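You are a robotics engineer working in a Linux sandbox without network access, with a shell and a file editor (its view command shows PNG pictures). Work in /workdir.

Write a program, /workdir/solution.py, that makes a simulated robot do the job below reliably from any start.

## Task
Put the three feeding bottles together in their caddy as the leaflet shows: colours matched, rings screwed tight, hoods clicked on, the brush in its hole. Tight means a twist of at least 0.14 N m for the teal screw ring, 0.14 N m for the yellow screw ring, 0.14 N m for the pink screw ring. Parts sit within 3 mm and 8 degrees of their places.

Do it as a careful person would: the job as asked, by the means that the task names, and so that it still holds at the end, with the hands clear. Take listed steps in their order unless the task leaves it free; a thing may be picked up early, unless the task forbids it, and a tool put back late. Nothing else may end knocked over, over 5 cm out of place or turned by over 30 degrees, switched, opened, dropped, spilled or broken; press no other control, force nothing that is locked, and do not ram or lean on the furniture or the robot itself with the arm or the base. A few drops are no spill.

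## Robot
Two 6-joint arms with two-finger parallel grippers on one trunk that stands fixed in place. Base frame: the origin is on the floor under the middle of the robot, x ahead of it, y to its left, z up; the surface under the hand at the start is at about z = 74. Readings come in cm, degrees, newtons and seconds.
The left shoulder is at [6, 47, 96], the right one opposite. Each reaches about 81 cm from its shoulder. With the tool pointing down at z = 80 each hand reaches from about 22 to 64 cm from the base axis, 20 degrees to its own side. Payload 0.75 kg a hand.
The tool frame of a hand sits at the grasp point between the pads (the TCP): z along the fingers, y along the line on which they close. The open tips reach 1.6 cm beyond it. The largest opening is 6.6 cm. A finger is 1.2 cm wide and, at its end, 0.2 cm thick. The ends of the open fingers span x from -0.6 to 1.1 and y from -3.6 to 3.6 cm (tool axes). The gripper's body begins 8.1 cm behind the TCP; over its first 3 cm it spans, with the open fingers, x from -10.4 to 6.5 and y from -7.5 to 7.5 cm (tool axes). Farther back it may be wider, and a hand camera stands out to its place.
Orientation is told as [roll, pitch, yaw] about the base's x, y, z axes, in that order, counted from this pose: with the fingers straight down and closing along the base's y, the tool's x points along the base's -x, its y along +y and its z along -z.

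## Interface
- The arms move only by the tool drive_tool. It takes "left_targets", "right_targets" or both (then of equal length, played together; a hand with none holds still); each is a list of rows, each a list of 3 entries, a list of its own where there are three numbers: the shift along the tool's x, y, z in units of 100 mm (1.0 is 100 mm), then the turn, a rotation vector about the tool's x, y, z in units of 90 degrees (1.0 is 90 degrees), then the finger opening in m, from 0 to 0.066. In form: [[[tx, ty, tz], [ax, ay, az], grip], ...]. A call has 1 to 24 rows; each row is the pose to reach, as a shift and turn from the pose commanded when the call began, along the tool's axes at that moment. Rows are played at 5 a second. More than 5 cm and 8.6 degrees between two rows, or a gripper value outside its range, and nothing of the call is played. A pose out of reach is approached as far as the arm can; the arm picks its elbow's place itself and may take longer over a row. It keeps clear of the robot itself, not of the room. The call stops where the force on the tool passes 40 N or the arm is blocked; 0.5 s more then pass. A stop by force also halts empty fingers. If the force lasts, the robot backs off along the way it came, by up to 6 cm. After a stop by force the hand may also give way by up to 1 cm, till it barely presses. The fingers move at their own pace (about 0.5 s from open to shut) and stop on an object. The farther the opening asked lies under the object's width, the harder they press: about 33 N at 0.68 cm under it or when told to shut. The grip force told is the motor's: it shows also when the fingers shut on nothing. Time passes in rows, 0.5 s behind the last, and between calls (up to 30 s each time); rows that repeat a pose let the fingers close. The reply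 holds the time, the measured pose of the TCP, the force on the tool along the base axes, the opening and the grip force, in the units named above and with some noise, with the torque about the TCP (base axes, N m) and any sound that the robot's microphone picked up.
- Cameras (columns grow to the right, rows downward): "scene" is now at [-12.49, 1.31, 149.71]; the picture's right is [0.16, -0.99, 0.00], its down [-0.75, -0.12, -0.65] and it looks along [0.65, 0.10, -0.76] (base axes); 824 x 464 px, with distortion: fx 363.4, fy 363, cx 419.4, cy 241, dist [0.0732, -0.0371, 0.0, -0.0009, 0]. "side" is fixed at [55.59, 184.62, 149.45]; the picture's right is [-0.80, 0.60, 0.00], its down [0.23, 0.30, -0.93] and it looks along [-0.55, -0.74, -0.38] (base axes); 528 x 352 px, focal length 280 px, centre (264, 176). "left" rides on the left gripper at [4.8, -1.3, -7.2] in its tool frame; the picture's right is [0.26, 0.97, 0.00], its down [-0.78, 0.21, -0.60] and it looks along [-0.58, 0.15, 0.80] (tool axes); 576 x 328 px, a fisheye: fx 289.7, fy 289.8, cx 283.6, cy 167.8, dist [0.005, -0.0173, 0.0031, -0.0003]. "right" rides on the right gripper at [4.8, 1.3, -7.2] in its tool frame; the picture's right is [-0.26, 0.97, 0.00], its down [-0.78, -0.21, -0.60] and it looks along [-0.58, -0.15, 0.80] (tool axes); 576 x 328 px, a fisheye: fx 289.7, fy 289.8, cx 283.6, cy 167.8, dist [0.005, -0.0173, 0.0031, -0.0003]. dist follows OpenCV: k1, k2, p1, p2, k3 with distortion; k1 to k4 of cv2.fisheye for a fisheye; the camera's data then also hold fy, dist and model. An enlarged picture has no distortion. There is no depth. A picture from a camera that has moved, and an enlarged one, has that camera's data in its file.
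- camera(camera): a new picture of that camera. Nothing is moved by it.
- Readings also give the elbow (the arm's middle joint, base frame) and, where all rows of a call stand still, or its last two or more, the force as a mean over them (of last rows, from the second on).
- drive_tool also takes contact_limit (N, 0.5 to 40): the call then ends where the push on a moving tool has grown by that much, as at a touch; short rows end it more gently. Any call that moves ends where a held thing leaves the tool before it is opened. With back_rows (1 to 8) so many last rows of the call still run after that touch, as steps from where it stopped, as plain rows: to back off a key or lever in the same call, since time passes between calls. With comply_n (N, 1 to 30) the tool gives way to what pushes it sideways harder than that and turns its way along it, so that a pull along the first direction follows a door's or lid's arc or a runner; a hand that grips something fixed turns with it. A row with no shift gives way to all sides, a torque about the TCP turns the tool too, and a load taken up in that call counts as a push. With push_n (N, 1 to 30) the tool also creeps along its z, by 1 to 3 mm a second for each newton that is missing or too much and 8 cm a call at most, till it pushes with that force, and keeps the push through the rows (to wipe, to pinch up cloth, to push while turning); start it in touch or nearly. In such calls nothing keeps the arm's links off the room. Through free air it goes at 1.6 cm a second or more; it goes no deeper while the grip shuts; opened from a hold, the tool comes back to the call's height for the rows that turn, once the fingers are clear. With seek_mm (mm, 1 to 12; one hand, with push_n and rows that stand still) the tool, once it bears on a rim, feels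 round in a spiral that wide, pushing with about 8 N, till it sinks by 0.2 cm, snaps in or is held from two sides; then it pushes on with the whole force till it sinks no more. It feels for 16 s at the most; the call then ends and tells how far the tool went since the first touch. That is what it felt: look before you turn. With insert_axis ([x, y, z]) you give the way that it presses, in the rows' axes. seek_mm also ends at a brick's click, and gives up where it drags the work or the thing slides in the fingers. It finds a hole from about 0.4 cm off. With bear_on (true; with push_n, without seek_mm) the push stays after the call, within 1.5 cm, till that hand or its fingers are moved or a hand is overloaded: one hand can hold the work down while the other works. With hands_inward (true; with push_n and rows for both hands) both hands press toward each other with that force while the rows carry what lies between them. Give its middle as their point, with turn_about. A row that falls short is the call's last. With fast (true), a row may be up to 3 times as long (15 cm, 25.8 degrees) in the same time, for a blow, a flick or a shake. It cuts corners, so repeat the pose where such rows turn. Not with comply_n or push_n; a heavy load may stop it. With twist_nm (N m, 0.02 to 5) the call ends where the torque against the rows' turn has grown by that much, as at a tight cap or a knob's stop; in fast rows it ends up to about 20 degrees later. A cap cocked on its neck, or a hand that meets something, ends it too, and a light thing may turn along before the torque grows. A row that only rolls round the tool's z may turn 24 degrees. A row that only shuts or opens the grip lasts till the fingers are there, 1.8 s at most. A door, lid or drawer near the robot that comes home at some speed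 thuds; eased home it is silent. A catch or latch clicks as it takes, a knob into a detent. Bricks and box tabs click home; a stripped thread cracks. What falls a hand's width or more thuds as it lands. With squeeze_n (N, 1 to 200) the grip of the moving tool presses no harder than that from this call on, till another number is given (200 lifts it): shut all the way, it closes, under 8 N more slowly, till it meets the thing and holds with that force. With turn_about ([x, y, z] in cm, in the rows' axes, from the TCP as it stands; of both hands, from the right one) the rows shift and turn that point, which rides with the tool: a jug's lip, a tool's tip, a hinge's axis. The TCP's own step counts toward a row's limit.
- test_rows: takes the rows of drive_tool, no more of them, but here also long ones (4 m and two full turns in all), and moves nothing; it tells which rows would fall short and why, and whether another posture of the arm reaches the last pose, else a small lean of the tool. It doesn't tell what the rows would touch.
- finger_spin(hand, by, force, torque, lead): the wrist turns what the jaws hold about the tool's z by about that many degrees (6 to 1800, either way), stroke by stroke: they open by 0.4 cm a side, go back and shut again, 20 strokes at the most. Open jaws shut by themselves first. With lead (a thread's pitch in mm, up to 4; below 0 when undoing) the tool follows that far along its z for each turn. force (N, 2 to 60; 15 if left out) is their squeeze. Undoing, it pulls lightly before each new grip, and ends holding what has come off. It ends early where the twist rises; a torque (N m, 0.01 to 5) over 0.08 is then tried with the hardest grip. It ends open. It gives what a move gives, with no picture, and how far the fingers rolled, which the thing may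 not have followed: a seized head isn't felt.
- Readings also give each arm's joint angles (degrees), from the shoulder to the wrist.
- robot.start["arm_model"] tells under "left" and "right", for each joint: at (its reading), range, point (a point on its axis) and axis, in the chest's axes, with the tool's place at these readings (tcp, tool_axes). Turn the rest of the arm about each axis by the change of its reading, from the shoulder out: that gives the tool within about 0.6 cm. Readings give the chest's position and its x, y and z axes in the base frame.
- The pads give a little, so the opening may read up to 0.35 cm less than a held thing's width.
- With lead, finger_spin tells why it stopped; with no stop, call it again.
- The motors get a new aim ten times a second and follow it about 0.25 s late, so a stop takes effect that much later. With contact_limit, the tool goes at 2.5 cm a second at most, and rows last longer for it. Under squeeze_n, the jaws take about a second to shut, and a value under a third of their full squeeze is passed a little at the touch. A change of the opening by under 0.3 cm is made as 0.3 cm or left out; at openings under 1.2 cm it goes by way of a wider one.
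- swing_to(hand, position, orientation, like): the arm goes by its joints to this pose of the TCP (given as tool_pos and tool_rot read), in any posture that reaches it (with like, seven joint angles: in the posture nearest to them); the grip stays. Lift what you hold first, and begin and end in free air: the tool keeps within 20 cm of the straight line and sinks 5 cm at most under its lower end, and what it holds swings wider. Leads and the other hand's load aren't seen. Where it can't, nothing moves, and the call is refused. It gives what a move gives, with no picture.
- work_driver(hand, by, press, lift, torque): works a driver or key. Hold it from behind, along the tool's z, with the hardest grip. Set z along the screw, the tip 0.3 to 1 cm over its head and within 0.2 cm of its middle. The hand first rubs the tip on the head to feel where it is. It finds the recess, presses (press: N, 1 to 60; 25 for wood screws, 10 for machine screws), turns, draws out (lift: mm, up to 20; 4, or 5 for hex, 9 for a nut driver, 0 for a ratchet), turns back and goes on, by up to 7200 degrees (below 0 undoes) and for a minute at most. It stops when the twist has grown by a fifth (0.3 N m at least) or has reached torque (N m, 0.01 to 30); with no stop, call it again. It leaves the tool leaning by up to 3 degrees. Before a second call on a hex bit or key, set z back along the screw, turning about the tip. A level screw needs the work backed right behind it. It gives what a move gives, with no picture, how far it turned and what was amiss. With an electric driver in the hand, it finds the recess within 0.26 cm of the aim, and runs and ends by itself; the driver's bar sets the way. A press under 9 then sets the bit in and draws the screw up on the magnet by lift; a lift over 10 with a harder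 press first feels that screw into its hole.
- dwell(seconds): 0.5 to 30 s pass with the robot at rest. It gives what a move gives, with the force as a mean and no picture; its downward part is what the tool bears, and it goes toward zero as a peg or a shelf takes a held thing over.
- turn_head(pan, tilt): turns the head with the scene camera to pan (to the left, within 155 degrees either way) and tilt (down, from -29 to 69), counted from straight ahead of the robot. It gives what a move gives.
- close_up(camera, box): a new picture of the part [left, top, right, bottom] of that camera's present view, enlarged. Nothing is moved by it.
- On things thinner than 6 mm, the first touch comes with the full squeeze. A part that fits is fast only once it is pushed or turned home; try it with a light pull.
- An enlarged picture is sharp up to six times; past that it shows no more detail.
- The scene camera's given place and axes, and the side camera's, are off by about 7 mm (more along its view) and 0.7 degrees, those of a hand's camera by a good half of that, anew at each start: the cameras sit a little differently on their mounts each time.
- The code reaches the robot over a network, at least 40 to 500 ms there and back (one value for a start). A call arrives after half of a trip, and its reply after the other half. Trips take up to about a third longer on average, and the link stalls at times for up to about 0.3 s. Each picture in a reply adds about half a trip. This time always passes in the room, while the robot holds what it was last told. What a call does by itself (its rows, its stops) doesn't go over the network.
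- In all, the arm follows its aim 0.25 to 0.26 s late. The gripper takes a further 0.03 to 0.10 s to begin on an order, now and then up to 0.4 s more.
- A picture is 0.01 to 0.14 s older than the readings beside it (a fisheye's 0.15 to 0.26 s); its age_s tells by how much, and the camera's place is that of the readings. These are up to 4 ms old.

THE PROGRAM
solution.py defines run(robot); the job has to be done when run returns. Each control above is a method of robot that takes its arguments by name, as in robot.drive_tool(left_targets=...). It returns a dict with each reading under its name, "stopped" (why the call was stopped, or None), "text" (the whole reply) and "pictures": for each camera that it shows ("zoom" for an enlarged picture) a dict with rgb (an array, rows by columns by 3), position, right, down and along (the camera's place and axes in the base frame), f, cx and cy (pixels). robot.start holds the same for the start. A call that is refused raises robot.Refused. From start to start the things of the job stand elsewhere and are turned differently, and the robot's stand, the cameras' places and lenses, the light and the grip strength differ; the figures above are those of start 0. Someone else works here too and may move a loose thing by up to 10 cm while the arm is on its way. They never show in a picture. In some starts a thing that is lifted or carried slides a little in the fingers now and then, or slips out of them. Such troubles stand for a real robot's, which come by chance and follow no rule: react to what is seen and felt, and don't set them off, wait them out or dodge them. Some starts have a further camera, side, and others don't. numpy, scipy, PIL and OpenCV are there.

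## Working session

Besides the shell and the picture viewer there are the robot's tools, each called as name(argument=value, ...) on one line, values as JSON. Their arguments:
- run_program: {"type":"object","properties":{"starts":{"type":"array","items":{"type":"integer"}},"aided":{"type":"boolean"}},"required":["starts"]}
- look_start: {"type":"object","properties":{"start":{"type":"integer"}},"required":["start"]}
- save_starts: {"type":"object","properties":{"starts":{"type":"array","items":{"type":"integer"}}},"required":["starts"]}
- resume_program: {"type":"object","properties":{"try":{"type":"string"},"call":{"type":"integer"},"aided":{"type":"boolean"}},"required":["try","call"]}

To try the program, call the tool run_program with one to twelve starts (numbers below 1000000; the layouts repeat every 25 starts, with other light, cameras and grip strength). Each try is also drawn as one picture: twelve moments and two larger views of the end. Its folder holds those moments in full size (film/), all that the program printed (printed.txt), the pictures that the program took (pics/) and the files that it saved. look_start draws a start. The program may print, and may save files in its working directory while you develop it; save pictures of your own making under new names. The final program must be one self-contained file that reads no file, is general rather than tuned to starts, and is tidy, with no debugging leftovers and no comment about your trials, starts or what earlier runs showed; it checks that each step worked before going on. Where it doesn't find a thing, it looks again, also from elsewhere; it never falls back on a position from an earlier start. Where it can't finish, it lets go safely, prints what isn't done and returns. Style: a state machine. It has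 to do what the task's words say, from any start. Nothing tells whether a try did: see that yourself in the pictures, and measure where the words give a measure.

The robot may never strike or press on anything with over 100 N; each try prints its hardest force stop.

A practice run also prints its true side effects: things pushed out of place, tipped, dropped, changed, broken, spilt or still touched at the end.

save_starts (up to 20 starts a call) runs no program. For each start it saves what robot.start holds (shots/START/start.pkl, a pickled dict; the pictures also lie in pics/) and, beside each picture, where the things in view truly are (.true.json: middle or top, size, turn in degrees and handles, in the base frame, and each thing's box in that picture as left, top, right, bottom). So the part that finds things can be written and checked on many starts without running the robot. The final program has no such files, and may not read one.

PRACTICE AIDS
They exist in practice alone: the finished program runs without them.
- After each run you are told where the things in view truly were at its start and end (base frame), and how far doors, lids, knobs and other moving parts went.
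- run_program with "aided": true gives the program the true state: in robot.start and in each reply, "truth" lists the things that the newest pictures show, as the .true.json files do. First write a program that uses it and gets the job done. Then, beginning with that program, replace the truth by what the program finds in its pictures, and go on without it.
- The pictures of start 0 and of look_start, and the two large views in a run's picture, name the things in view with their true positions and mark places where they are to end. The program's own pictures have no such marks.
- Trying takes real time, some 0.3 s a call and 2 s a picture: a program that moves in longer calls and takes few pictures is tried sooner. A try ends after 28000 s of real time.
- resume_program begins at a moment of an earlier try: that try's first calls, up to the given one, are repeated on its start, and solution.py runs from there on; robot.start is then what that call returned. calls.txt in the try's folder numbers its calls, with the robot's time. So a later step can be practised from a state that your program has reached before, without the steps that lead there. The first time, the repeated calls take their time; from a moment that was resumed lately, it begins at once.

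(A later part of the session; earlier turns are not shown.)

```bash
cd /workdir; ls; wc -l src/*; cat src/a_geom.py src/b_arm.py
```

```text
pics
runs
shots
solution.py
src
start0
tmp
  124 src/a_geom.py
  196 src/b_arm.py
  317 src/c_view.py
  188 src/d_parts.py
  243 src/e_scene.py
   23 src/x_base.py
   72 src/x_gather.py
 1163 total
import functools
import itertools
import math

import cv2
import numpy as np
from scipy.ndimage import map_coordinates
from scipy.spatial.transform import Rotation

# Lengths are in cm and angles in degrees. A pose is a 4 x 4 matrix in the base frame.
UP = np.array([0.0, 0.0, 1.0])
TOOL_DOWN = np.diag([-1.0, 1.0, -1.0])
HANDS = ("left", "right")


# ---------------------------------------------------------------- geometry

def unit(v):
    v = np.asarray(v, float)
    return v / np.maximum(np.linalg.norm(v, axis=-1, keepdims=True), 1e-12)


def norm(v):
    return np.linalg.norm(v, axis=-1)


def angle(a, b):
    return np.degrees(np.arccos(np.clip(np.sum(unit(a) * unit(b), -1), -1, 1)))


def turn(vector):
    """Rotation matrix of a rotation vector."""
    return Rotation.from_rotvec(vector, degrees=True).as_matrix()


def turn_of(matrix):
    return Rotation.from_matrix(matrix).as_rotvec(degrees=True)


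def about(axis, degrees):
    """Rotation matrices about coordinate axis 0, 1 or 2."""
    a = np.radians(degrees)
    i, j = (axis + 1) % 3, (axis + 2) % 3
    m = np.zeros(np.shape(a) + (3, 3))
    m[..., axis, axis] = 1
    m[..., i, i] = m[..., j, j] = np.cos(a)
    m[..., j, i] = np.sin(a)
    m[..., i, j] = -np.sin(a)
    return m


def aligning(a, b):
    """The least rotation that takes direction a to direction b."""
    axis = np.cross(a, b)
    if norm(axis) < 1e-9:
        axis = frame_on(a)[:, 0]
    return turn(unit(axis) * angle(a, b))


def frame_on(z):
    """Some rotation matrix whose third column is z."""
    z = unit(z)
    x = unit(np.cross([0, 1, 0] if abs(z[1]) < 0.9 else [1, 0, 0], z))
    return np.c_[x, np.cross(z, x), z]


def pose(rotation=np.eye(3), position=(0, 0, 0)):
    rotation, position = np.asarray(rotation, float), np.asarray(position, float)
    m = np.zeros(np.broadcast_shapes(rotation.shape[:-2], position.shape[:-1]) + (4, 4))
    m[..., :3, :3], m[..., :3, 3], m[..., 3, 3] = rotation, position, 1
    return m


def inverse(m):
    back = np.swapaxes(m[..., :3, :3], -1, -2)
    return pose(back, -(back @ m[..., :3, 3:])[..., 0])


def apply(m, points):
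    """Points (n x 3) moved by one pose or by a stack of poses."""
    return points @ np.swapaxes(m[..., :3, :3], -1, -2) + m[..., None, :3, 3]


def shifted(m, shift):
    out = m.copy()
    out[..., :3, 3] += shift
    return out


def backed(m, distance):
    """The tool pose drawn back along its own fingers."""
    return shifted(m, -distance * m[..., :3, 2])


def nudged(m, step):
    """The pose shifted by step[:3] and turned about its origin by step[3:]."""
    return pose(turn(step[3:]) @ m[:3, :3], m[:3, 3] + step[:3])


def between(a, b, shares):
    shares = np.asarray(shares, float)[:, None]
    spin = turn_of(b[:3, :3] @ a[:3, :3].T)
    return pose(turn(shares * spin) @ a[:3, :3], a[:3, 3] + shares * (b[:3, 3] - a[:3, 3]))


def gap_between(a, b):
    """Distance and angle between two poses."""
    return norm(a[:3, 3] - b[:3, 3]), norm(turn_of(a[:3, :3].T @ b[:3, :3]))


def pointing(azimuth, tilt, roll=0.0):
    """Tool axes with the fingers tilted from straight down toward an azimuth."""
    return about(2, azimuth) @ about(1, -np.asarray(tilt)) @ TOOL_DOWN @ about(2, roll)


def gauss_newton(residuals, x, rounds, step=1e-3):
    """Least squares by numeric derivatives; gives the solution and its information matrix."""
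    x = np.array(x, float)
    for _ in range(rounds):
        r = residuals(x)
        jac = np.array([residuals(x + step * e) - r for e in np.eye(len(x))]).T / step
        info = jac.T @ jac
        x -= np.linalg.solve(info + 1e-9 * np.eye(len(x)), jac.T @ r)
    return x, info


# ---------------------------------------------------------------- the arms

JOINTS = [0, 1, 3, 4, 5, 6]
FULL_OPENING = 6.6
# Calibration of an arm: joint offsets, shift and tilt of its foot, shift and turn of its camera.
CALIBRATION_SPREAD = np.array([1, 1, 1, 2.5, 2.5, 3] + [0.2] * 3 + [0.35] * 2 + [0.35] * 3 + [0.35] * 3)


class Setback(Exception):
    """A step did not work; the state machine decides how to go on."""


class Arm:
    """One arm: its kinematics, its calibration and its moves, all in true poses."""

    def __init__(self, robot, name):
        self.robot, self.name = robot, name
        model = robot.start["arm_model"][name]
        point = np.array(model["point"])
        at = np.array(model["at"])[JOINTS]
        chest = np.round(robot.start["chest position"], 1)
        self.side = np.sign(point[1, 1])
        self.mirror = np.array([-self.side, 1, 1, -self.side, 1, -self.side])
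        self.limits = np.array(model["range"])[JOINTS]
        self.shoulder = point[1] + chest
        self.upper = norm(point[3] - point[1])
        self.fore = norm(point[5] - point[3])
        self.hand = norm(model["tcp"] - point[5])
        out, _, up = (point[3] - point[1]) @ about(2, at[0] * self.mirror[0])
        self.bend = math.degrees(math.atan2(out, up)) - at[1]
        tool = self.forward(at)
        self.mount = inverse(tool) @ picture_pose(robot.start["pictures"][name])
        self.calibration = np.zeros(len(CALIBRATION_SPREAD))
        self.white = np.ones(3)
        self.opening = FULL_OPENING
        self.lead = np.zeros(6)
        self.aim = None
        self.note(robot.start)

    # -- kinematics of the readings

    def links(self, q):
        """Elbow, wrist and tool axes for joint angles."""
        a = np.asarray(q, float) * self.mirror
        waist = about(2, a[..., 0])
        elbow = self.shoulder + self.upper * (waist @ about(1, a[..., 1] + self.bend))[..., 2]
        forearm = waist @ about(1, a[..., 1] + a[..., 2])
        axes = forearm @ about(2, a[..., 3]) @ about(1, a[..., 4]) @ about(2, a[..., 5])
        return elbow, elbow + self.fore * forearm[..., 2], axes

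    def forward(self, q):
        _, wrist, axes = self.links(q)
        return pose(axes, wrist + self.hand * axes[..., 2])

    def backward(self, tool):
        """Joint angles with the elbow up, and the reach that the wrist has to spare."""
        w = tool[..., :3, 3] - self.hand * tool[..., :3, 2] - self.shoulder
        far = norm(w)
        inner = np.arccos(np.clip((self.upper ** 2 + far ** 2 - self.fore ** 2)
                                  / (2 * self.upper * far), -1, 1))
        outer = np.arccos(np.clip((far ** 2 - self.upper ** 2 - self.fore ** 2)
                                  / (2 * self.upper * self.fore), -1, 1))
        waist = np.degrees(np.arctan2(w[..., 1], w[..., 0]))
        lean = np.degrees(np.arctan2(norm(w[..., :2]), w[..., 2]) - inner) - self.bend
        elbow = np.degrees(outer) + self.bend
        m = np.swapaxes(about(2, waist) @ about(1, lean + elbow), -1, -2) @ tool[..., :3, :3]
        wrist = np.degrees([np.arctan2(m[..., 1, 2], m[..., 0, 2]),
                            np.arccos(np.clip(m[..., 2, 2], -1, 1)),
                            np.arctan2(m[..., 2, 1], -m[..., 2, 0])])
        return np.stack([waist, lean, elbow, *wrist], -1) * self.mirror, self.upper + self.fore - far

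    # -- kinematics of the true poses

    def tool_at(self, q, calibration=None):
        c = self.calibration if calibration is None else calibration
        return self.foot(c) @ self.forward(q + c[:6])

    def foot(self, c):
        tilt = about(0, c[9]) @ about(1, c[10])
        return pose(tilt, self.shoulder + c[6:9] - tilt @ self.shoulder)

    def camera_mount(self, calibration=None):
        c = self.calibration if calibration is None else calibration
        return nudged(self.mount, c[11:])

    def joints_for(self, tool):
        q, spare = self.backward(inverse(self.foot(self.calibration)) @ tool)
        return q - self.calibration[:6], spare

    def ease(self, tool):
        """Reach to spare at a pose; below zero where a joint is near its stop or the wrist is straight."""
        q, spare = self.joints_for(tool)
        room = np.minimum(q - self.limits[:, 0], self.limits[:, 1] - q).min(-1) - 6
        room = np.minimum(room, np.minimum(q[..., 4] - 14, 125 - abs(q[..., 3])))
        return np.minimum(np.minimum(spare - 0.7, room / 3), (150 - q[..., 2]) / 3)

    @property
    def tool(self):
        return self.tool_at(self.q)

    # -- readings

    def note(self, reply):
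        """Take in a reply; the finer position reading sharpens the rounded joint angles."""
        q = np.array(reply[self.name + "_joint angles"], float)[JOINTS]
        places = self.forward(q + np.r_[np.zeros((1, 6)), 0.01 * np.eye(6)])[:, :3, 3]
        slope = (places[1:] - places[0]).T / 0.01
        miss = reply[self.name + "_tool_pos"] - places[0]
        self.q = q + slope.T @ np.linalg.solve(slope @ slope.T + 0.02 * np.eye(3), miss)
        self.gap = reply[self.name + "_finger_gap"]
        self.reply = reply

    # -- moves

    def slack(self, q):
        """How far each joint sags behind its aim, and half the width of its friction band."""
        elbow, wrist, axes = self.links(q)
        load = (0.075 * norm((elbow - self.shoulder)[:2]) + 0.125 * norm((wrist - self.shoulder)[:2])
                + 0.7 * norm(axes[:2, 2]))
        return (np.array([0, 0.16 * load - 0.05, 0.55, 0, 0.05, 0]),
                np.array([0.15, 0.105 * load, 0.3, 0.15, 0.15, 0.18]))

    def send(self, aims, opening=None, **options):
        """Drive through joint aims; gives the reason if the robot stopped on the way."""
        self.opening = self.opening if opening is None else opening
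        for first in range(0, len(aims), 24):
            chunk = np.asarray(aims[first:first + 24])
            steps = inverse(self.forward(self.aim)) @ self.forward(chunk)
            rows = [[(s[:3, 3] / 10).tolist(), (turn_of(s[:3, :3]) / 90).tolist(), self.opening / 100]
                    for s in steps]
            reply = self.robot.drive_tool(**{self.name + "_targets": rows}, **options)
            self.note(reply)
            self.aim = chunk[-1]
            if reply["stopped"]:
                self.aim, self.lead = self.q - self.slack(self.q)[0], np.zeros(6)
                return reply["stopped"]
        return None

    def follow(self, path, opening=None, **options):
        """Drive along joint angles, leading each joint by its sag and friction."""
        aims, last = [], self.q
        for q in path:
            sag, band = self.slack(q)
            moving = abs(q - last) > 0.03
            self.lead = np.where(moving, np.sign(q - last), self.lead)
            last = np.where(moving, q, last)
            aims.append(q - sag + self.lead * band)
        return self.send(aims, opening, **options)

    def joint_path(self, start, goal, pace=1.0):
        """Joint angles from start to goal, spaced as rows, with a gentle start and end."""
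        tools = self.forward(np.linspace(start, goal, 9))
        length, spin = np.max([gap_between(a, b) for a, b in zip(tools, tools[1:])], 0) * 8
        count = int(max(length / 3.0, spin / 5.5) / pace) + 1
        shares = np.r_[0.4, np.arange(1, count + 1) - 0.1, count + 0.45, count + 0.7] / (count + 0.7)
        return start + shares[:, None] * (goal - start)

    def line(self, goal, pace=1.0, start=None):
        """Joint angles along a straight line of the tool, pace cm a row."""
        start = self.tool if start is None else start
        length, spin = gap_between(start, goal)
        count = int(max(length / pace, spin / min(4 * pace, 5))) + 1
        return self.joints_for(between(start, goal, np.arange(1, count + 1) / count))[0]

    def settle(self, goal, within=0.07, tries=6, height=0.15):
        """Correct until the tool stands at the goal; gives the distance that remains sideways."""
        for attempt in range(tries + 1):
            tool = self.tool
            miss = goal[:3, 3] - tool[:3, 3]
            skew = gap_between(tool, goal)[1]
            if attempt == tries or (norm(miss[:2]) < within and abs(miss[2]) < height and skew < 1.0):
                return norm(miss[:2])
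            want = self.joints_for(goal if skew > 0.7 else pose(tool[:3, :3], goal[:3, 3]))[0]
            sag, band = self.slack(want)
            way, lead = np.sign(want - self.q), self.aim + sag - self.q
            moving = abs(want - self.q) > np.array([0.025, 0.05, 0.05, 0.1, 0.1, 0.1])
            self.lead = np.where(moving, way, self.lead)
            aim = want - sag + way * np.clip(way * lead, 0.9 * band, 2.0 * band + 0.3)
            self.send([np.where(moving, aim, self.aim)])

    def swing(self, goal):
        """Go to a pose by the robot's own joint move, which also tells the aim afresh."""
        q = self.joints_for(goal)[0]
        aim = q - self.slack(q)[0]
        tool = self.forward(aim)
        angles = Rotation.from_matrix(tool[:3, :3] @ TOOL_DOWN).as_euler("xyz", degrees=True)
        self.note(self.robot.swing_to(hand=self.name, position=tool[:3, 3].tolist(),
                                      orientation=angles.tolist(), like=np.insert(aim, 2, 0).tolist()))
        self.aim, self.lead = aim, np.zeros(6)

    def grip(self, opening, **options):
        """Set the fingers and wait for them."""
        self.send([self.aim] * 4, opening, **options)
        return self.gap
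```

```bash
cd /workdir; cat src/c_view.py
```

```text
# ---------------------------------------------------------------- pictures

def picture_pose(picture):
    u, _, v = np.linalg.svd(np.c_[picture["right"], picture["down"], picture["along"]])
    return pose(u @ v, picture["position"])


def lens_pixels(lens, points):
    """Pixels of points in a camera's own axes."""
    x, y, z = np.moveaxis(points, -1, 0)
    if "dist" in lens:
        r = np.maximum(np.hypot(x, y), 1e-9)
        theta = np.arctan2(r, z)
        scale = theta * np.polyval([*lens["dist"][3::-1], 1], np.minimum(theta, 1.4) ** 2) / r
    else:
        scale = 1 / np.maximum(z, 0.3)
    return np.stack([lens["cx"] + lens["f"] * scale * x, lens["cy"] + lens["f"] * scale * y], -1)


# The corners of the finger on the +y side, in tool axes, with the jaws shut.
FINGER = np.array([[x, y, z] for z, xs, ys in ((1.6, (-0.5, 0.85), (0, 0.25)), (-2.5, (-2.3, 2.2), (0.3, 2.2)),
                                              (-4.6, (-3.0, 2.6), (0.5, 2.7))) for x in xs for y in ys])


class View:
    """An enlarged, undistorted picture from a hand camera."""

    def __init__(self, arm, picture):
        self.arm, self.rgb = arm, picture["rgb"]
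        self.lens = {key: picture[key] for key in ("f", "cx", "cy")}
        self.q = arm.backward(picture_pose(picture) @ inverse(arm.mount))[0]
        self.gap = arm.gap
        self.outlines = {}
        self.update()

    def hsv(self):
        balanced = (self.rgb / (255 * self.arm.white)).astype(np.float32)
        return cv2.split(cv2.cvtColor(cv2.GaussianBlur(balanced, (0, 0), 0.8), cv2.COLOR_RGB2HSV))

    def blind(self):
        """Where the hand's own fingers hide the view."""
        mask = np.zeros(self.rgb.shape[:2], np.uint8)
        for side in (1, -1):
            corners = (FINGER[:, None] + ball([0, self.gap / 2, 0], 0.2)).reshape(-1, 3) * [1, side, 1]
            pixels = np.clip(self.pixels(apply(self.tool, corners)), -3e4, 3e4)
            cv2.fillConvexPoly(mask, cv2.convexHull(pixels.astype(np.int32)), 1)
        return mask > 0

    def readable(self):
        """Where there is light enough to tell a colour."""
        return ~self.blind & (self.hsv[2] > 0.13)

    def masks(self):
        """Where each colour shows."""
        hue, saturation, _ = self.hsv

        def within(low, high, least):
            return (hue > low) & (hue < high) & (saturation > least) & self.readable

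        def cleaned(mask):
            return cv2.morphologyEx(mask.astype(np.uint8), cv2.MORPH_OPEN, np.ones((3, 3))) > 0

        warm, golden = within(27, 62, 0.3), hue + 35 * saturation > 63
        orange = cleaned(within(8, 29, 0.5) & (hue < 9 + 28 * saturation))
        tan = cleaned(warm & ~golden & ~orange)
        return {"teal": cleaned(within(150, 192, 0.3)), "pink": cleaned(within(315, 358, 0.24)),
                "yellow": cleaned(warm & ~tan & ~orange & (saturation > 0.38)), "tan": tan, "orange": orange,
                "purple": cleaned(within(232, 285, 0.18))}

    def sharp(self):
        """Where the colour changes abruptly, away from the fingers."""
        smooth = cv2.GaussianBlur(self.rgb.astype(np.float32), (0, 0), 1.2)
        change = norm(np.concatenate([cv2.Sobel(smooth, -1, 1, 0), cv2.Sobel(smooth, -1, 0, 1)], -1)) / 8
        near_fingers = cv2.dilate(self.blind.astype(np.uint8), np.ones((5, 5))) > 0
        return (change > 1.5 + 0.015 * norm(smooth)) & ~near_fingers

    def outline(self, mask):
        """The places between the pixels where the patches of a mask end at a sharp edge."""
        if id(mask) not in self.outlines:
            whole = filled(mask)
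            across = np.argwhere((whole[:, 1:] != whole[:, :-1]) & self.sharp[:, 1:]) + [0, 0.5]
            down = np.argwhere((whole[1:] != whole[:-1]) & self.sharp[1:]) + [0.5, 0]
            self.outlines[id(mask)] = mask, np.vstack([across, down])[:, ::-1]
        return self.outlines[id(mask)][1]

    def update(self):
        """Take the camera's pose from the arm's present calibration."""
        self.tool = self.arm.tool_at(self.q)
        self.camera = self.tool @ self.arm.camera_mount()
        self.eye = self.camera[:3, 3]

    def pixels(self, points, camera=None):
        camera = self.camera if camera is None else camera
        return lens_pixels(self.lens, (points - camera[:3, 3]) @ camera[:3, :3])

    def rays(self, pixels):
        flat = (np.asarray(pixels, float) - [self.lens["cx"], self.lens["cy"]]) / self.lens["f"]
        return unit(np.concatenate([flat, np.ones_like(flat[..., :1])], -1) @ self.camera[:3, :3].T)

    def on_level(self, pixels, height):
        rays = self.rays(pixels)
        return self.eye + rays * (height - self.eye[2]) / np.minimum(rays[..., 2:], -1e-3)

    def inside(self, pixels, border=0):
        size = np.array(self.rgb.shape[1::-1])
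        return np.all((pixels >= border) & (pixels <= size - 1 - border), -1)

    def shows(self, mask, pixels):
        """The mask at these pixels; false outside the picture."""
        at = np.clip(np.round(pixels), 0, np.array(mask.shape[::-1]) - 1).astype(int)
        return mask[at[..., 1], at[..., 0]] & self.inside(pixels)

    @staticmethod
    def sample(image, pixels):
        return map_coordinates(image, [pixels[..., 1], pixels[..., 0]], order=1, mode="nearest")


def photograph(arm, points, margin=6):
    """A picture of the part of the hand camera's view that holds the points."""
    whole = arm.robot.start["pictures"][arm.name]
    camera = arm.tool @ arm.camera_mount()
    pixels = lens_pixels(whole, (points - camera[:3, 3]) @ camera[:3, :3])
    size = np.array(whole["rgb"].shape[1::-1])
    low = np.clip(pixels.min(0) - margin, 0, size - 50)
    high = np.clip(pixels.max(0) + margin, low + 50, size)
    reply = arm.robot.close_up(camera=arm.name, box=[int(v) for v in (*low, *high)])
    return View(arm, reply["pictures"]["zoom"])


def looking_at(arm, target, distance, azimuth, tilt, roll=0.0):
    """The tool pose that shows a target just beyond the finger tips, at that distance."""
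    axes = pointing(azimuth, tilt, roll)
    sight = unit([-0.27, 0.07 * arm.side, 1])
    return pose(axes, target - axes @ (arm.mount[:3, 3] + distance * sight))


def filled(mask):
    """The mask with its holes closed."""
    outlines, _ = cv2.findContours(mask.astype(np.uint8), cv2.RETR_EXTERNAL, cv2.CHAIN_APPROX_SIMPLE)
    return cv2.drawContours(np.zeros(mask.shape, np.uint8), outlines, -1, 1, -1) > 0


def ball(centre, radius):
    return np.asarray(centre) + radius * unit([p for p in itertools.product((-1, 0, 1), repeat=3) if any(p)])


# ---------------------------------------------------------------- the caddy

# In the caddy's axes: origin on its top at the middle hole, x away from the dots, y along the row.
HOLE_PITCH, HOLE_RADIUS = 8.5, 2.757
DOT_X, DOT_RADIUS = -3.983, 0.79
BRUSH_HOLE_Y, BRUSH_HOLE_RADIUS = -15.1, 0.652
CADDY_LOW, CADDY_HIGH = np.array([-5.31, -17.51, -3.0]), np.array([4.12, 12.9, 0.0])
DOTS = np.array([[DOT_X, i * HOLE_PITCH, 0] for i in (1, 0, -1)])
CADDY_CORNERS = np.array([[x, y, 0] for x, y in ((CADDY_LOW[0], CADDY_LOW[1]), (CADDY_LOW[0], CADDY_HIGH[1]),
                                                 (CADDY_HIGH[0], CADDY_HIGH[1]), (CADDY_HIGH[0], CADDY_LOW[1]))])
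COLOURS = ("teal", "yellow", "pink")


def caddy_outline():
    """Points on the edges of the caddy's white top, and their directions into the white."""
    points, inward = [], []
    circles = [([0, dot[1], 0], HOLE_RADIUS, 32) for dot in DOTS] + [(dot, DOT_RADIUS, 20) for dot in DOTS]
    for centre, radius, count in circles + [([0, BRUSH_HOLE_Y, 0], BRUSH_HOLE_RADIUS, 16)]:
        out = about(2, np.arange(count) * 360 / count)[:, :, 0]
        points.append(centre + radius * out)
        inward.append(out)
    for a, b in zip(CADDY_CORNERS, np.roll(CADDY_CORNERS, -1, 0)):
        shares = np.linspace(0.03, 0.97, int(2 * norm(b - a)))[:, None]
        points.append(a + shares * (b - a))
        inward.append(np.tile(unit(np.cross(b - a, UP)), (len(shares), 1)))
    return np.vstack(points), np.vstack(inward)


CADDY_EDGES, CADDY_INWARD = caddy_outline()


def coloured_dots(view):
    """Round coloured patches on white, as (colour, pixel, area)."""
    hue, saturation, _ = cv2.split(cv2.cvtColor(
        cv2.GaussianBlur(view.rgb, (0, 0), 1).astype(np.float32) / 255, cv2.COLOR_RGB2HSV))
    found = []
    for colour, middle in zip(COLOURS, (172, 47, 338)):
        mask = (abs((hue - middle + 180) % 360 - 180) < 22) & (saturation > 0.27)
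        count, labels, stats, centres = cv2.connectedComponentsWithStats(mask.astype(np.uint8))
        for i in range(1, count):
            if 30 < stats[i, 4] < 5000:
                patch = (labels == i).astype(np.uint8)
                rim = cv2.dilate(patch, np.ones((9, 9))) > cv2.dilate(patch, np.ones((5, 5)))
                if np.median(saturation[rim]) < 0.24:
                    found.append((colour, centres[i], stats[i, 4]))
    return found


def row_of_dots(view, height, radius, pitch):
    """Three evenly spaced dots of the three colours: the row's pose, its colours from the left, its places."""
    dots = []
    for colour, pixel, area in coloured_dots(view):
        place = view.on_level(pixel, height)
        across, down = view.on_level(pixel + np.eye(2), height) - place
        if 0.5 < area * norm(np.cross(across, down)) / (math.pi * radius ** 2) < 2.2:
            dots.append((colour, place))
    best, least = None, 0.29 * pitch
    for row in itertools.permutations(dots, 3):
        a, b, c = (place for _, place in row)
        if len({colour for colour, _ in row}) == 3 and a[1] > c[1]:
            error = abs(norm(a - c) / 2 - pitch) + 1.5 * norm(a + c - 2 * b)
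            if error < least:
                along = unit(a - c)
                axes = np.c_[np.cross(along, UP), along, UP]
                best, least = (pose(axes, b), [colour for colour, _ in row], np.array([a, b, c])), error
    return best


def camera_by_caddy(view, camera, reach=(14, 8, 4, 2)):
    """Refine a camera pose, given in the caddy's axes, on the caddy's edges.

    Gives the pose and the information on it, or None where the edges do not fit."""
    white = view.rgb.min(2).astype(np.float32)
    for width in reach:
        at = view.pixels(CADDY_EDGES, camera)
        along = unit(view.pixels(CADDY_EDGES + 0.01 * np.cross(CADDY_INWARD, UP), camera) - at)
        normal = along[:, ::-1] * [1, -1]
        normal *= np.sign(np.sum((view.pixels(CADDY_EDGES + 0.01 * CADDY_INWARD, camera) - at) * normal, 1))[:, None]
        offsets = np.arange(-width - 2, width + 2.1, 0.5)
        lines = at[:, None] + offsets[:, None] * normal[:, None]
        shade = sum(view.sample(white, lines + k * along[:, None]) for k in (-1, 0, 1)) / 3
        seen = view.inside(lines).all(1)
        if seen.sum() < 100:
            return None
        level = np.median(shade[seen, -1])
        rise = (shade[:, 3:-2] - shade[:, :-5]) * (shade[:, 5:] > 0.88 * level)
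        seen &= rise.max(1) > 0.04 * level
        edge = at + (offsets[0] + 0.75 + 0.5 * peak_of(shade[:, 3:-2] - shade[:, :-5], rise.argmax(1)))[:, None] * normal
        if seen.sum() < 100:
            return None

        def misses(step):
            return np.sum((view.pixels(CADDY_EDGES[seen], nudged(camera, step)) - edge[seen]) * normal[seen], 1)

        step = np.zeros(6)
        for _ in range(3):
            weight = 1 / np.hypot(misses(step) / (0.2 * width), 1)
            step, info = gauss_newton(lambda s: weight * misses(s), step, 1)
        miss = abs(misses(step))
        camera = nudged(camera, step)
    return (camera, info) if np.median(miss) < 0.35 and (miss < 0.6).sum() > 130 else None


def peak_of(rows, index):
    """The place of each row's peak near its index, between the samples."""
    index = np.clip(index, 1, rows.shape[1] - 2)
    a, b, c = (rows[np.arange(len(rows)), index + k] for k in (-1, 0, 1))
    return index + np.clip(0.5 * (a - c) / np.minimum(a - 2 * b + c, -1e-6), -1, 1)


def sight_caddy(view, top):
    """Find the caddy in a picture: the camera's pose in the caddy's axes, its information, the colours."""
    rough = row_of_dots(view, top, DOT_RADIUS, HOLE_PITCH)
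    if rough is None:
        return None
    row, colours, places = rough
    camera, pixels = shifted(inverse(row) @ view.camera, DOTS[1]), view.pixels(places)
    step, _ = gauss_newton(lambda s: np.r_[(view.pixels(DOTS, nudged(camera, s)) - pixels).ravel(),
                                           s[:3] / 3, s[3:] / 3], np.zeros(6), 4)
    fit = camera_by_caddy(view, nudged(camera, step))
    return fit and (*fit, colours)


def white_of(view, camera):
    """The camera's colour cast, from the caddy's white top."""
    pixels = view.pixels(CADDY_EDGES + 0.3 * CADDY_INWARD, camera)
    colours = np.stack([view.sample(view.rgb[..., i].astype(float), pixels[view.shows(~view.blind, pixels)])
                        for i in range(3)], -1)
    return np.median(colours / np.maximum(colours[:, 1:2], 1), 0)


def calibrate(arms, sightings, caddy):
    """Fit the arms' calibrations and the caddy's pose to sightings (view, camera in caddy, information)."""
    size = len(CALIBRATION_SPREAD)
    model_noise = np.diag([0.035] * 3 + [0.05] * 3) ** 2
    weights = [np.linalg.cholesky(np.linalg.inv(0.3 * np.linalg.inv(info) + model_noise)).T
               for _, _, info in sightings]
    spread = np.r_[20, 20, 0.4, 10, np.tile(CALIBRATION_SPREAD, len(arms))]

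    def placed(x):
        return nudged(caddy, np.r_[x[:3], 0, 0, x[3]])

    def misses(x):
        out = []
        for i, arm in enumerate(arms):
            own = [k for k, s in enumerate(sightings) if s[0].arm is arm]
            if own:
                c = x[4 + i * size:4 + (i + 1) * size]
                told = (inverse(placed(x)) @ arm.tool_at(np.array([sightings[k][0].q for k in own]), c)
                        @ arm.camera_mount(c))
                seen = np.array([sightings[k][1] for k in own])
                steps = np.c_[told[:, :3, 3] - seen[:, :3, 3],
                              turn_of(told[:, :3, :3] @ np.swapaxes(seen[:, :3, :3], 1, 2))]
                out += [weights[k] @ step for k, step in zip(own, steps)]
        return np.array(out)

    x = np.r_[np.zeros(4), np.concatenate([arm.calibration for arm in arms])]
    trust = np.ones((len(sightings), 1))
    for _ in range(5):
        x, _ = gauss_newton(lambda v: np.r_[(trust * misses(v)).ravel(), v / spread], x, 1)
        trust = 1 / np.hypot(norm(misses(x)) / 4, 1)[:, None]
    for i, arm in enumerate(arms):
        arm.calibration = x[4 + i * size:4 + (i + 1) * size]
    return placed(x), norm(misses(x))
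```

```bash
cd /workdir; cat src/d_parts.py
```

```text
# ---------------------------------------------------------------- the parts

class Shape:
    """A solid of revolution about z, given by its outline of (radius, height) points."""

    STEP, FLOOR = 0.05, -5.0

    def __init__(self, outline):
        self.outline = a = np.array(outline, float)
        self.width = a[:, 0].max()
        self.centre = np.array([0, 0, (a[:, 1].min() + a[:, 1].max()) / 2])
        self.radius = norm(a - self.centre[1:]).max()
        grid = np.stack(np.meshgrid(np.arange(0, 8, self.STEP), np.arange(self.FLOOR, 17, self.STEP)), -1)
        least, inside = np.full(grid.shape[:2], np.inf), np.zeros(grid.shape[:2], bool)
        for p, q in zip(a, np.roll(a, -1, 0)):
            if p[0] > 0 or q[0] > 0:
                share = np.clip((grid - p) @ (q - p) / ((q - p) @ (q - p)), 0, 1)
                least = np.minimum(least, norm(grid - p - share[..., None] * (q - p)))
            if p[1] != q[1]:
                share = (grid[..., 1] + 1e-6 - p[1]) / (q[1] - p[1])
                inside ^= (share >= 0) & (share < 1) & (grid[..., 0] < p[0] + share * (q[0] - p[0]))
        self.table = np.where(inside, -least, least).astype(np.float32)

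    def distance(self, points):
        """Signed distance of points in the shape's own axes."""
        at = [(points[..., 2] - self.FLOOR) / self.STEP, np.hypot(points[..., 0], points[..., 1]) / self.STEP]
        return map_coordinates(self.table, at, order=1, mode="nearest", prefilter=False)

    def graze(self, eyes, rays, step=0.16):
        """How near each ray passes (below zero: through it), where, and the normal there; in own axes."""
        eyes = np.broadcast_to(eyes, rays.shape)
        depth = np.sum((self.centre - eyes) * rays, -1)
        rows = np.arange(len(rays))
        for offsets in (np.arange(-self.radius, self.radius + step, step), np.linspace(-step, step, 9)):
            depths = depth[:, None] + offsets
            d = self.distance(eyes[:, None] + depths[..., None] * rays[:, None])
            depth = depths[rows, d.argmin(1)]
        touch = eyes + depth[:, None] * rays
        across = unit(np.cross(rays, [0.31, 0.52, 0.79]))
        normal = sum(way * (self.distance(touch + 0.03 * way) - self.distance(touch - 0.03 * way))[:, None] / 0.06
                     for way in (across, np.cross(rays, across)))
        return d.min(1), touch, normal

    def skin(self, spacing):
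        """Points spread over the surface."""
        points = []
        for p, q in zip(self.outline, self.outline[1:]):
            for r, z in np.linspace(p, q, int(norm(q - p) / spacing) + 1, endpoint=False):
                count = int(2 * math.pi * r / spacing) + 1
                points.append(about(2, np.arange(count) * 360 / count)[:, :, 0] * r + [0, 0, z])
        return np.vstack(points)


class Sleeve:
    """The coloured cup round a bottle's foot. Only its outside shows; the clear wall bleaches the rest."""

    width, low, high = 2.72, 0.1, 4.55
    centre = np.array([0, 0, (low + high) / 2])
    radius = math.hypot(width, (high - low) / 2)

    def graze(self, eyes, rays, step=None):
        eyes = np.broadcast_to(eyes, rays.shape)
        level = np.maximum(norm(rays[:, :2]), 1e-3)
        nearest = eyes - rays * (np.sum(eyes[:, :2] * rays[:, :2], 1) / level ** 2)[:, None]
        aside = norm(nearest[:, :2])
        chord = rays * (np.sqrt(np.maximum(self.width ** 2 - aside ** 2, 0)) / level)[:, None]
        entry, leaving = nearest - chord, nearest + chord
        by_bottom = (eyes[:, 2] < self.low) & (entry[:, 2] < self.centre[2])
        entry = np.where(by_bottom[:, None], leaving, entry)
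        entry[by_bottom, 2] = np.minimum(entry[by_bottom, 2], self.centre[2] - 0.01)
        outward = unit(entry * [1, 1, 0])
        rim = unit(np.cross(rays, np.cross(UP, outward)))
        rim = rim * np.sign(rim[:, 2:] * (entry[:, 2:] - self.centre[2]))
        end = np.where(entry[:, 2] > self.centre[2], self.high, self.low)
        over = (entry[:, 2] - end) * rim[:, 2]
        at_rim = (over > aside - self.width)[:, None]
        return (np.maximum(over, aside - self.width),
                np.where(at_rim, self.width * outward + end[:, None] * UP, nearest),
                np.where(at_rim, rim, unit(nearest * [1, 1, 0])))


OUTLINES = {
    "bottle": [(0, 0), (2.5, 0), (2.72, 0.2), (2.72, 8.2), (2.1, 9.3), (2.1, 10.8), (1.7, 10.8), (1.7, 9.2),
               (2.4, 8.0), (2.4, 0.3), (0, 0.3)],
    "vent": [(0, 0), (0.3, 0), (0.4, 0.12), (0.4, 5.4), (1.45, 5.4), (1.65, 5.7), (1.65, 6.2), (2.0, 6.2),
             (2.0, 6.5), (1.06, 6.5), (1.06, 7.28), (0.9, 7.5), (0, 7.5)],
    "teat": [(0, 0), (2.0, 0), (2.0, 0.33), (1.48, 0.33), (1.48, 1.4), (1.4, 1.63), (0.58, 2.55), (0.55, 3.15),
             (0.59, 3.55), (0.55, 3.75), (0.3, 4.0), (0, 4.0)],
    "ring": [(2.15, 0), (2.5, 0), (2.58, 0.1), (2.58, 1.92), (2.5, 2.0), (2.2, 2.0), (2.2, 2.62), (2.1, 2.7),
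             (1.55, 2.7), (1.55, 2.3), (2.0, 2.3), (2.15, 1.9)],
    "hood": [(0, 0), (2.55, 0), (2.55, 2.7), (2.0, 3.95), (1.7, 4.2), (0, 4.2)],
    "brush": [(0, 0), (0.45, 0), (0.6, 0.2), (0.6, 6.6), (0.3, 7.5), (0.15, 8.2), (1.0, 8.3), (1.0, 10.2),
              (0.4, 11.8), (0, 11.8)],
}
BODIES = {kind: Shape(outline) for kind, outline in OUTLINES.items()}
SOLID_BOTTLE = Shape(OUTLINES["bottle"][:6] + [(0, 10.8)])
PAINTED = dict(BODIES, bottle=Sleeve(), brush=Shape(OUTLINES["brush"][:5] + [(0, 7.5)]))
PAINTS = {"bottle": COLOURS, "vent": ["purple"] * 3, "teat": ["tan"] * 3, "ring": COLOURS, "hood": COLOURS,
          "brush": ["orange"]}
SKINS = {kind: shape.skin(0.6) for kind, shape in BODIES.items()}
# The ways in which a part can rest on a level top: the angle of its axis from the vertical.
RESTS = {"bottle": (0, 90), "vent": (75, 0), "teat": (0, 113), "ring": (0, 180, 90), "hood": (0, 180, 90),
         "brush": (0, 88)}


def resting(kind, place, tilt, azimuth=0.0):
    """The pose of a part that rests with its middle over a place on a level top."""
    axes = about(2, azimuth) @ about(1, tilt)
    middle = axes @ BODIES[kind].centre
    return pose(axes, np.asarray(place) - [middle[0], middle[1], (SKINS[kind] @ axes[2]).min()])


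def fit_shape(shape, start, eyes, rays, scales, spread=(3, 3, 3, 30, 30, 30)):
    """Move a shape till the rays graze it; spread tells how far it may lie from its start.

    Gives the pose and the share of the rays that fit."""
    middle = pose(position=shape.centre)
    first = at = start @ middle
    stiffness = np.diag(np.asarray(spread, float) ** -2)
    for scale in scales:
        axes = at[:3, :3]
        own_eyes, own_rays = (eyes - at[:3, 3]) @ axes + shape.centre, rays @ axes
        miss, touch, normal = shape.graze(own_eyes, own_rays, max(0.12, min(scale, 0.3)))
        slope = np.c_[normal @ axes.T, np.radians(np.cross(touch - shape.centre, normal)) @ axes.T]
        weight = 60 / len(rays) / scale ** 2 / (1 + (miss / scale) ** 2) ** 2
        drift = np.r_[at[:3, 3] - first[:3, 3], turn_of(axes @ first[:3, :3].T)]
        at = nudged(at, np.linalg.solve(slope.T @ (weight[:, None] * slope) + stiffness,
                                        slope.T @ (weight * miss) - stiffness @ drift))
    return at @ inverse(middle), np.mean(1 / (1 + (miss / scale) ** 2))


def edge_rays(views, masks, centre, radius, most):
    """Eyes and rays of the masks' outlines that pass near a point."""
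    eyes, rays = [np.zeros((0, 3))], [np.zeros((0, 3))]
    for view, mask in zip(views, masks):
        found = view.rays(view.outline(mask))
        found = found[(norm(np.cross(centre - view.eye, found)) < radius) & (found @ (centre - view.eye) > 0)]
        rays.append(found[np.random.default_rng(0).permutation(len(found))[:most]])
        eyes.append(np.tile(view.eye, (len(rays[-1]), 1)))
    return np.vstack(eyes), np.vstack(rays)


def middle_of(kind, place):
    return apply(place, PAINTED[kind].centre[None])[0]


def passing(shape, place, eye, rays, within=0.7):
    """For each ray: how near it passes a placed shape, and at what depth."""
    centre = apply(place, shape.centre[None])[0] - eye
    miss, depth = norm(np.cross(centre, rays)) - shape.radius, rays @ centre
    near = (miss < within) & (depth > 0)
    miss[~near] = np.maximum(miss[~near], within)
    if near.any():
        own_eye = (eye - place[:3, 3]) @ place[:3, :3]
        miss[near], touch, _ = shape.graze(own_eye, rays[near] @ place[:3, :3], 0.25)
        depth[near] = norm(touch - own_eye)
    return miss, depth


def refined(kind, place, views, masks, spread, scales=(0.4, 0.25, 0.15, 0.1, 0.07, 0.05, 0.05)):
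    """A part's pose fitted to the outlines near it, and the share of them that fits."""
    shape = PAINTED[kind]
    eyes, rays = edge_rays(views, masks, middle_of(kind, place), shape.radius + 0.3 + 2 * scales[0],
                           60 + 240 // len(views))
    return fit_shape(shape, place, eyes, rays, scales, spread) if len(rays) > 15 else (place, 0.0)


def right_way_round(kind, place, views):
    """A lying bottle's sleeve looks much alike both ways round; the clear body tells which is right."""
    if kind != "bottle" or abs(place[2, 2]) > 0.7:
        return place
    heights = np.linspace(5.0, 10.6, 28)
    widths = np.interp(heights, [8.2, 9.3], [2.7, 2.05])

    def evidence(bottle):
        steps, line = [], apply(bottle, heights[:, None] * UP)
        for view in views:
            across = unit(np.cross(bottle[:3, 2], line - view.eye))
            for side in (1, -1):
                offsets = side * (widths[:, None] + np.linspace(-0.3, 0.2, 9))
                pixels = view.pixels(line[:, None] + offsets[..., None] * across[:, None])
                shades = view.sample(view.hsv[2], pixels)[view.shows(~view.blind, pixels).all(1)]
                steps += list(abs(shades[:, 2:] - shades[:, :-2]).max(1))
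        return np.percentile(steps, 40) if len(steps) > 10 else 0.012

    return max((place, place @ pose(about(0, 180), [0, 0, Sleeve.low + Sleeve.high])), key=evidence)
```

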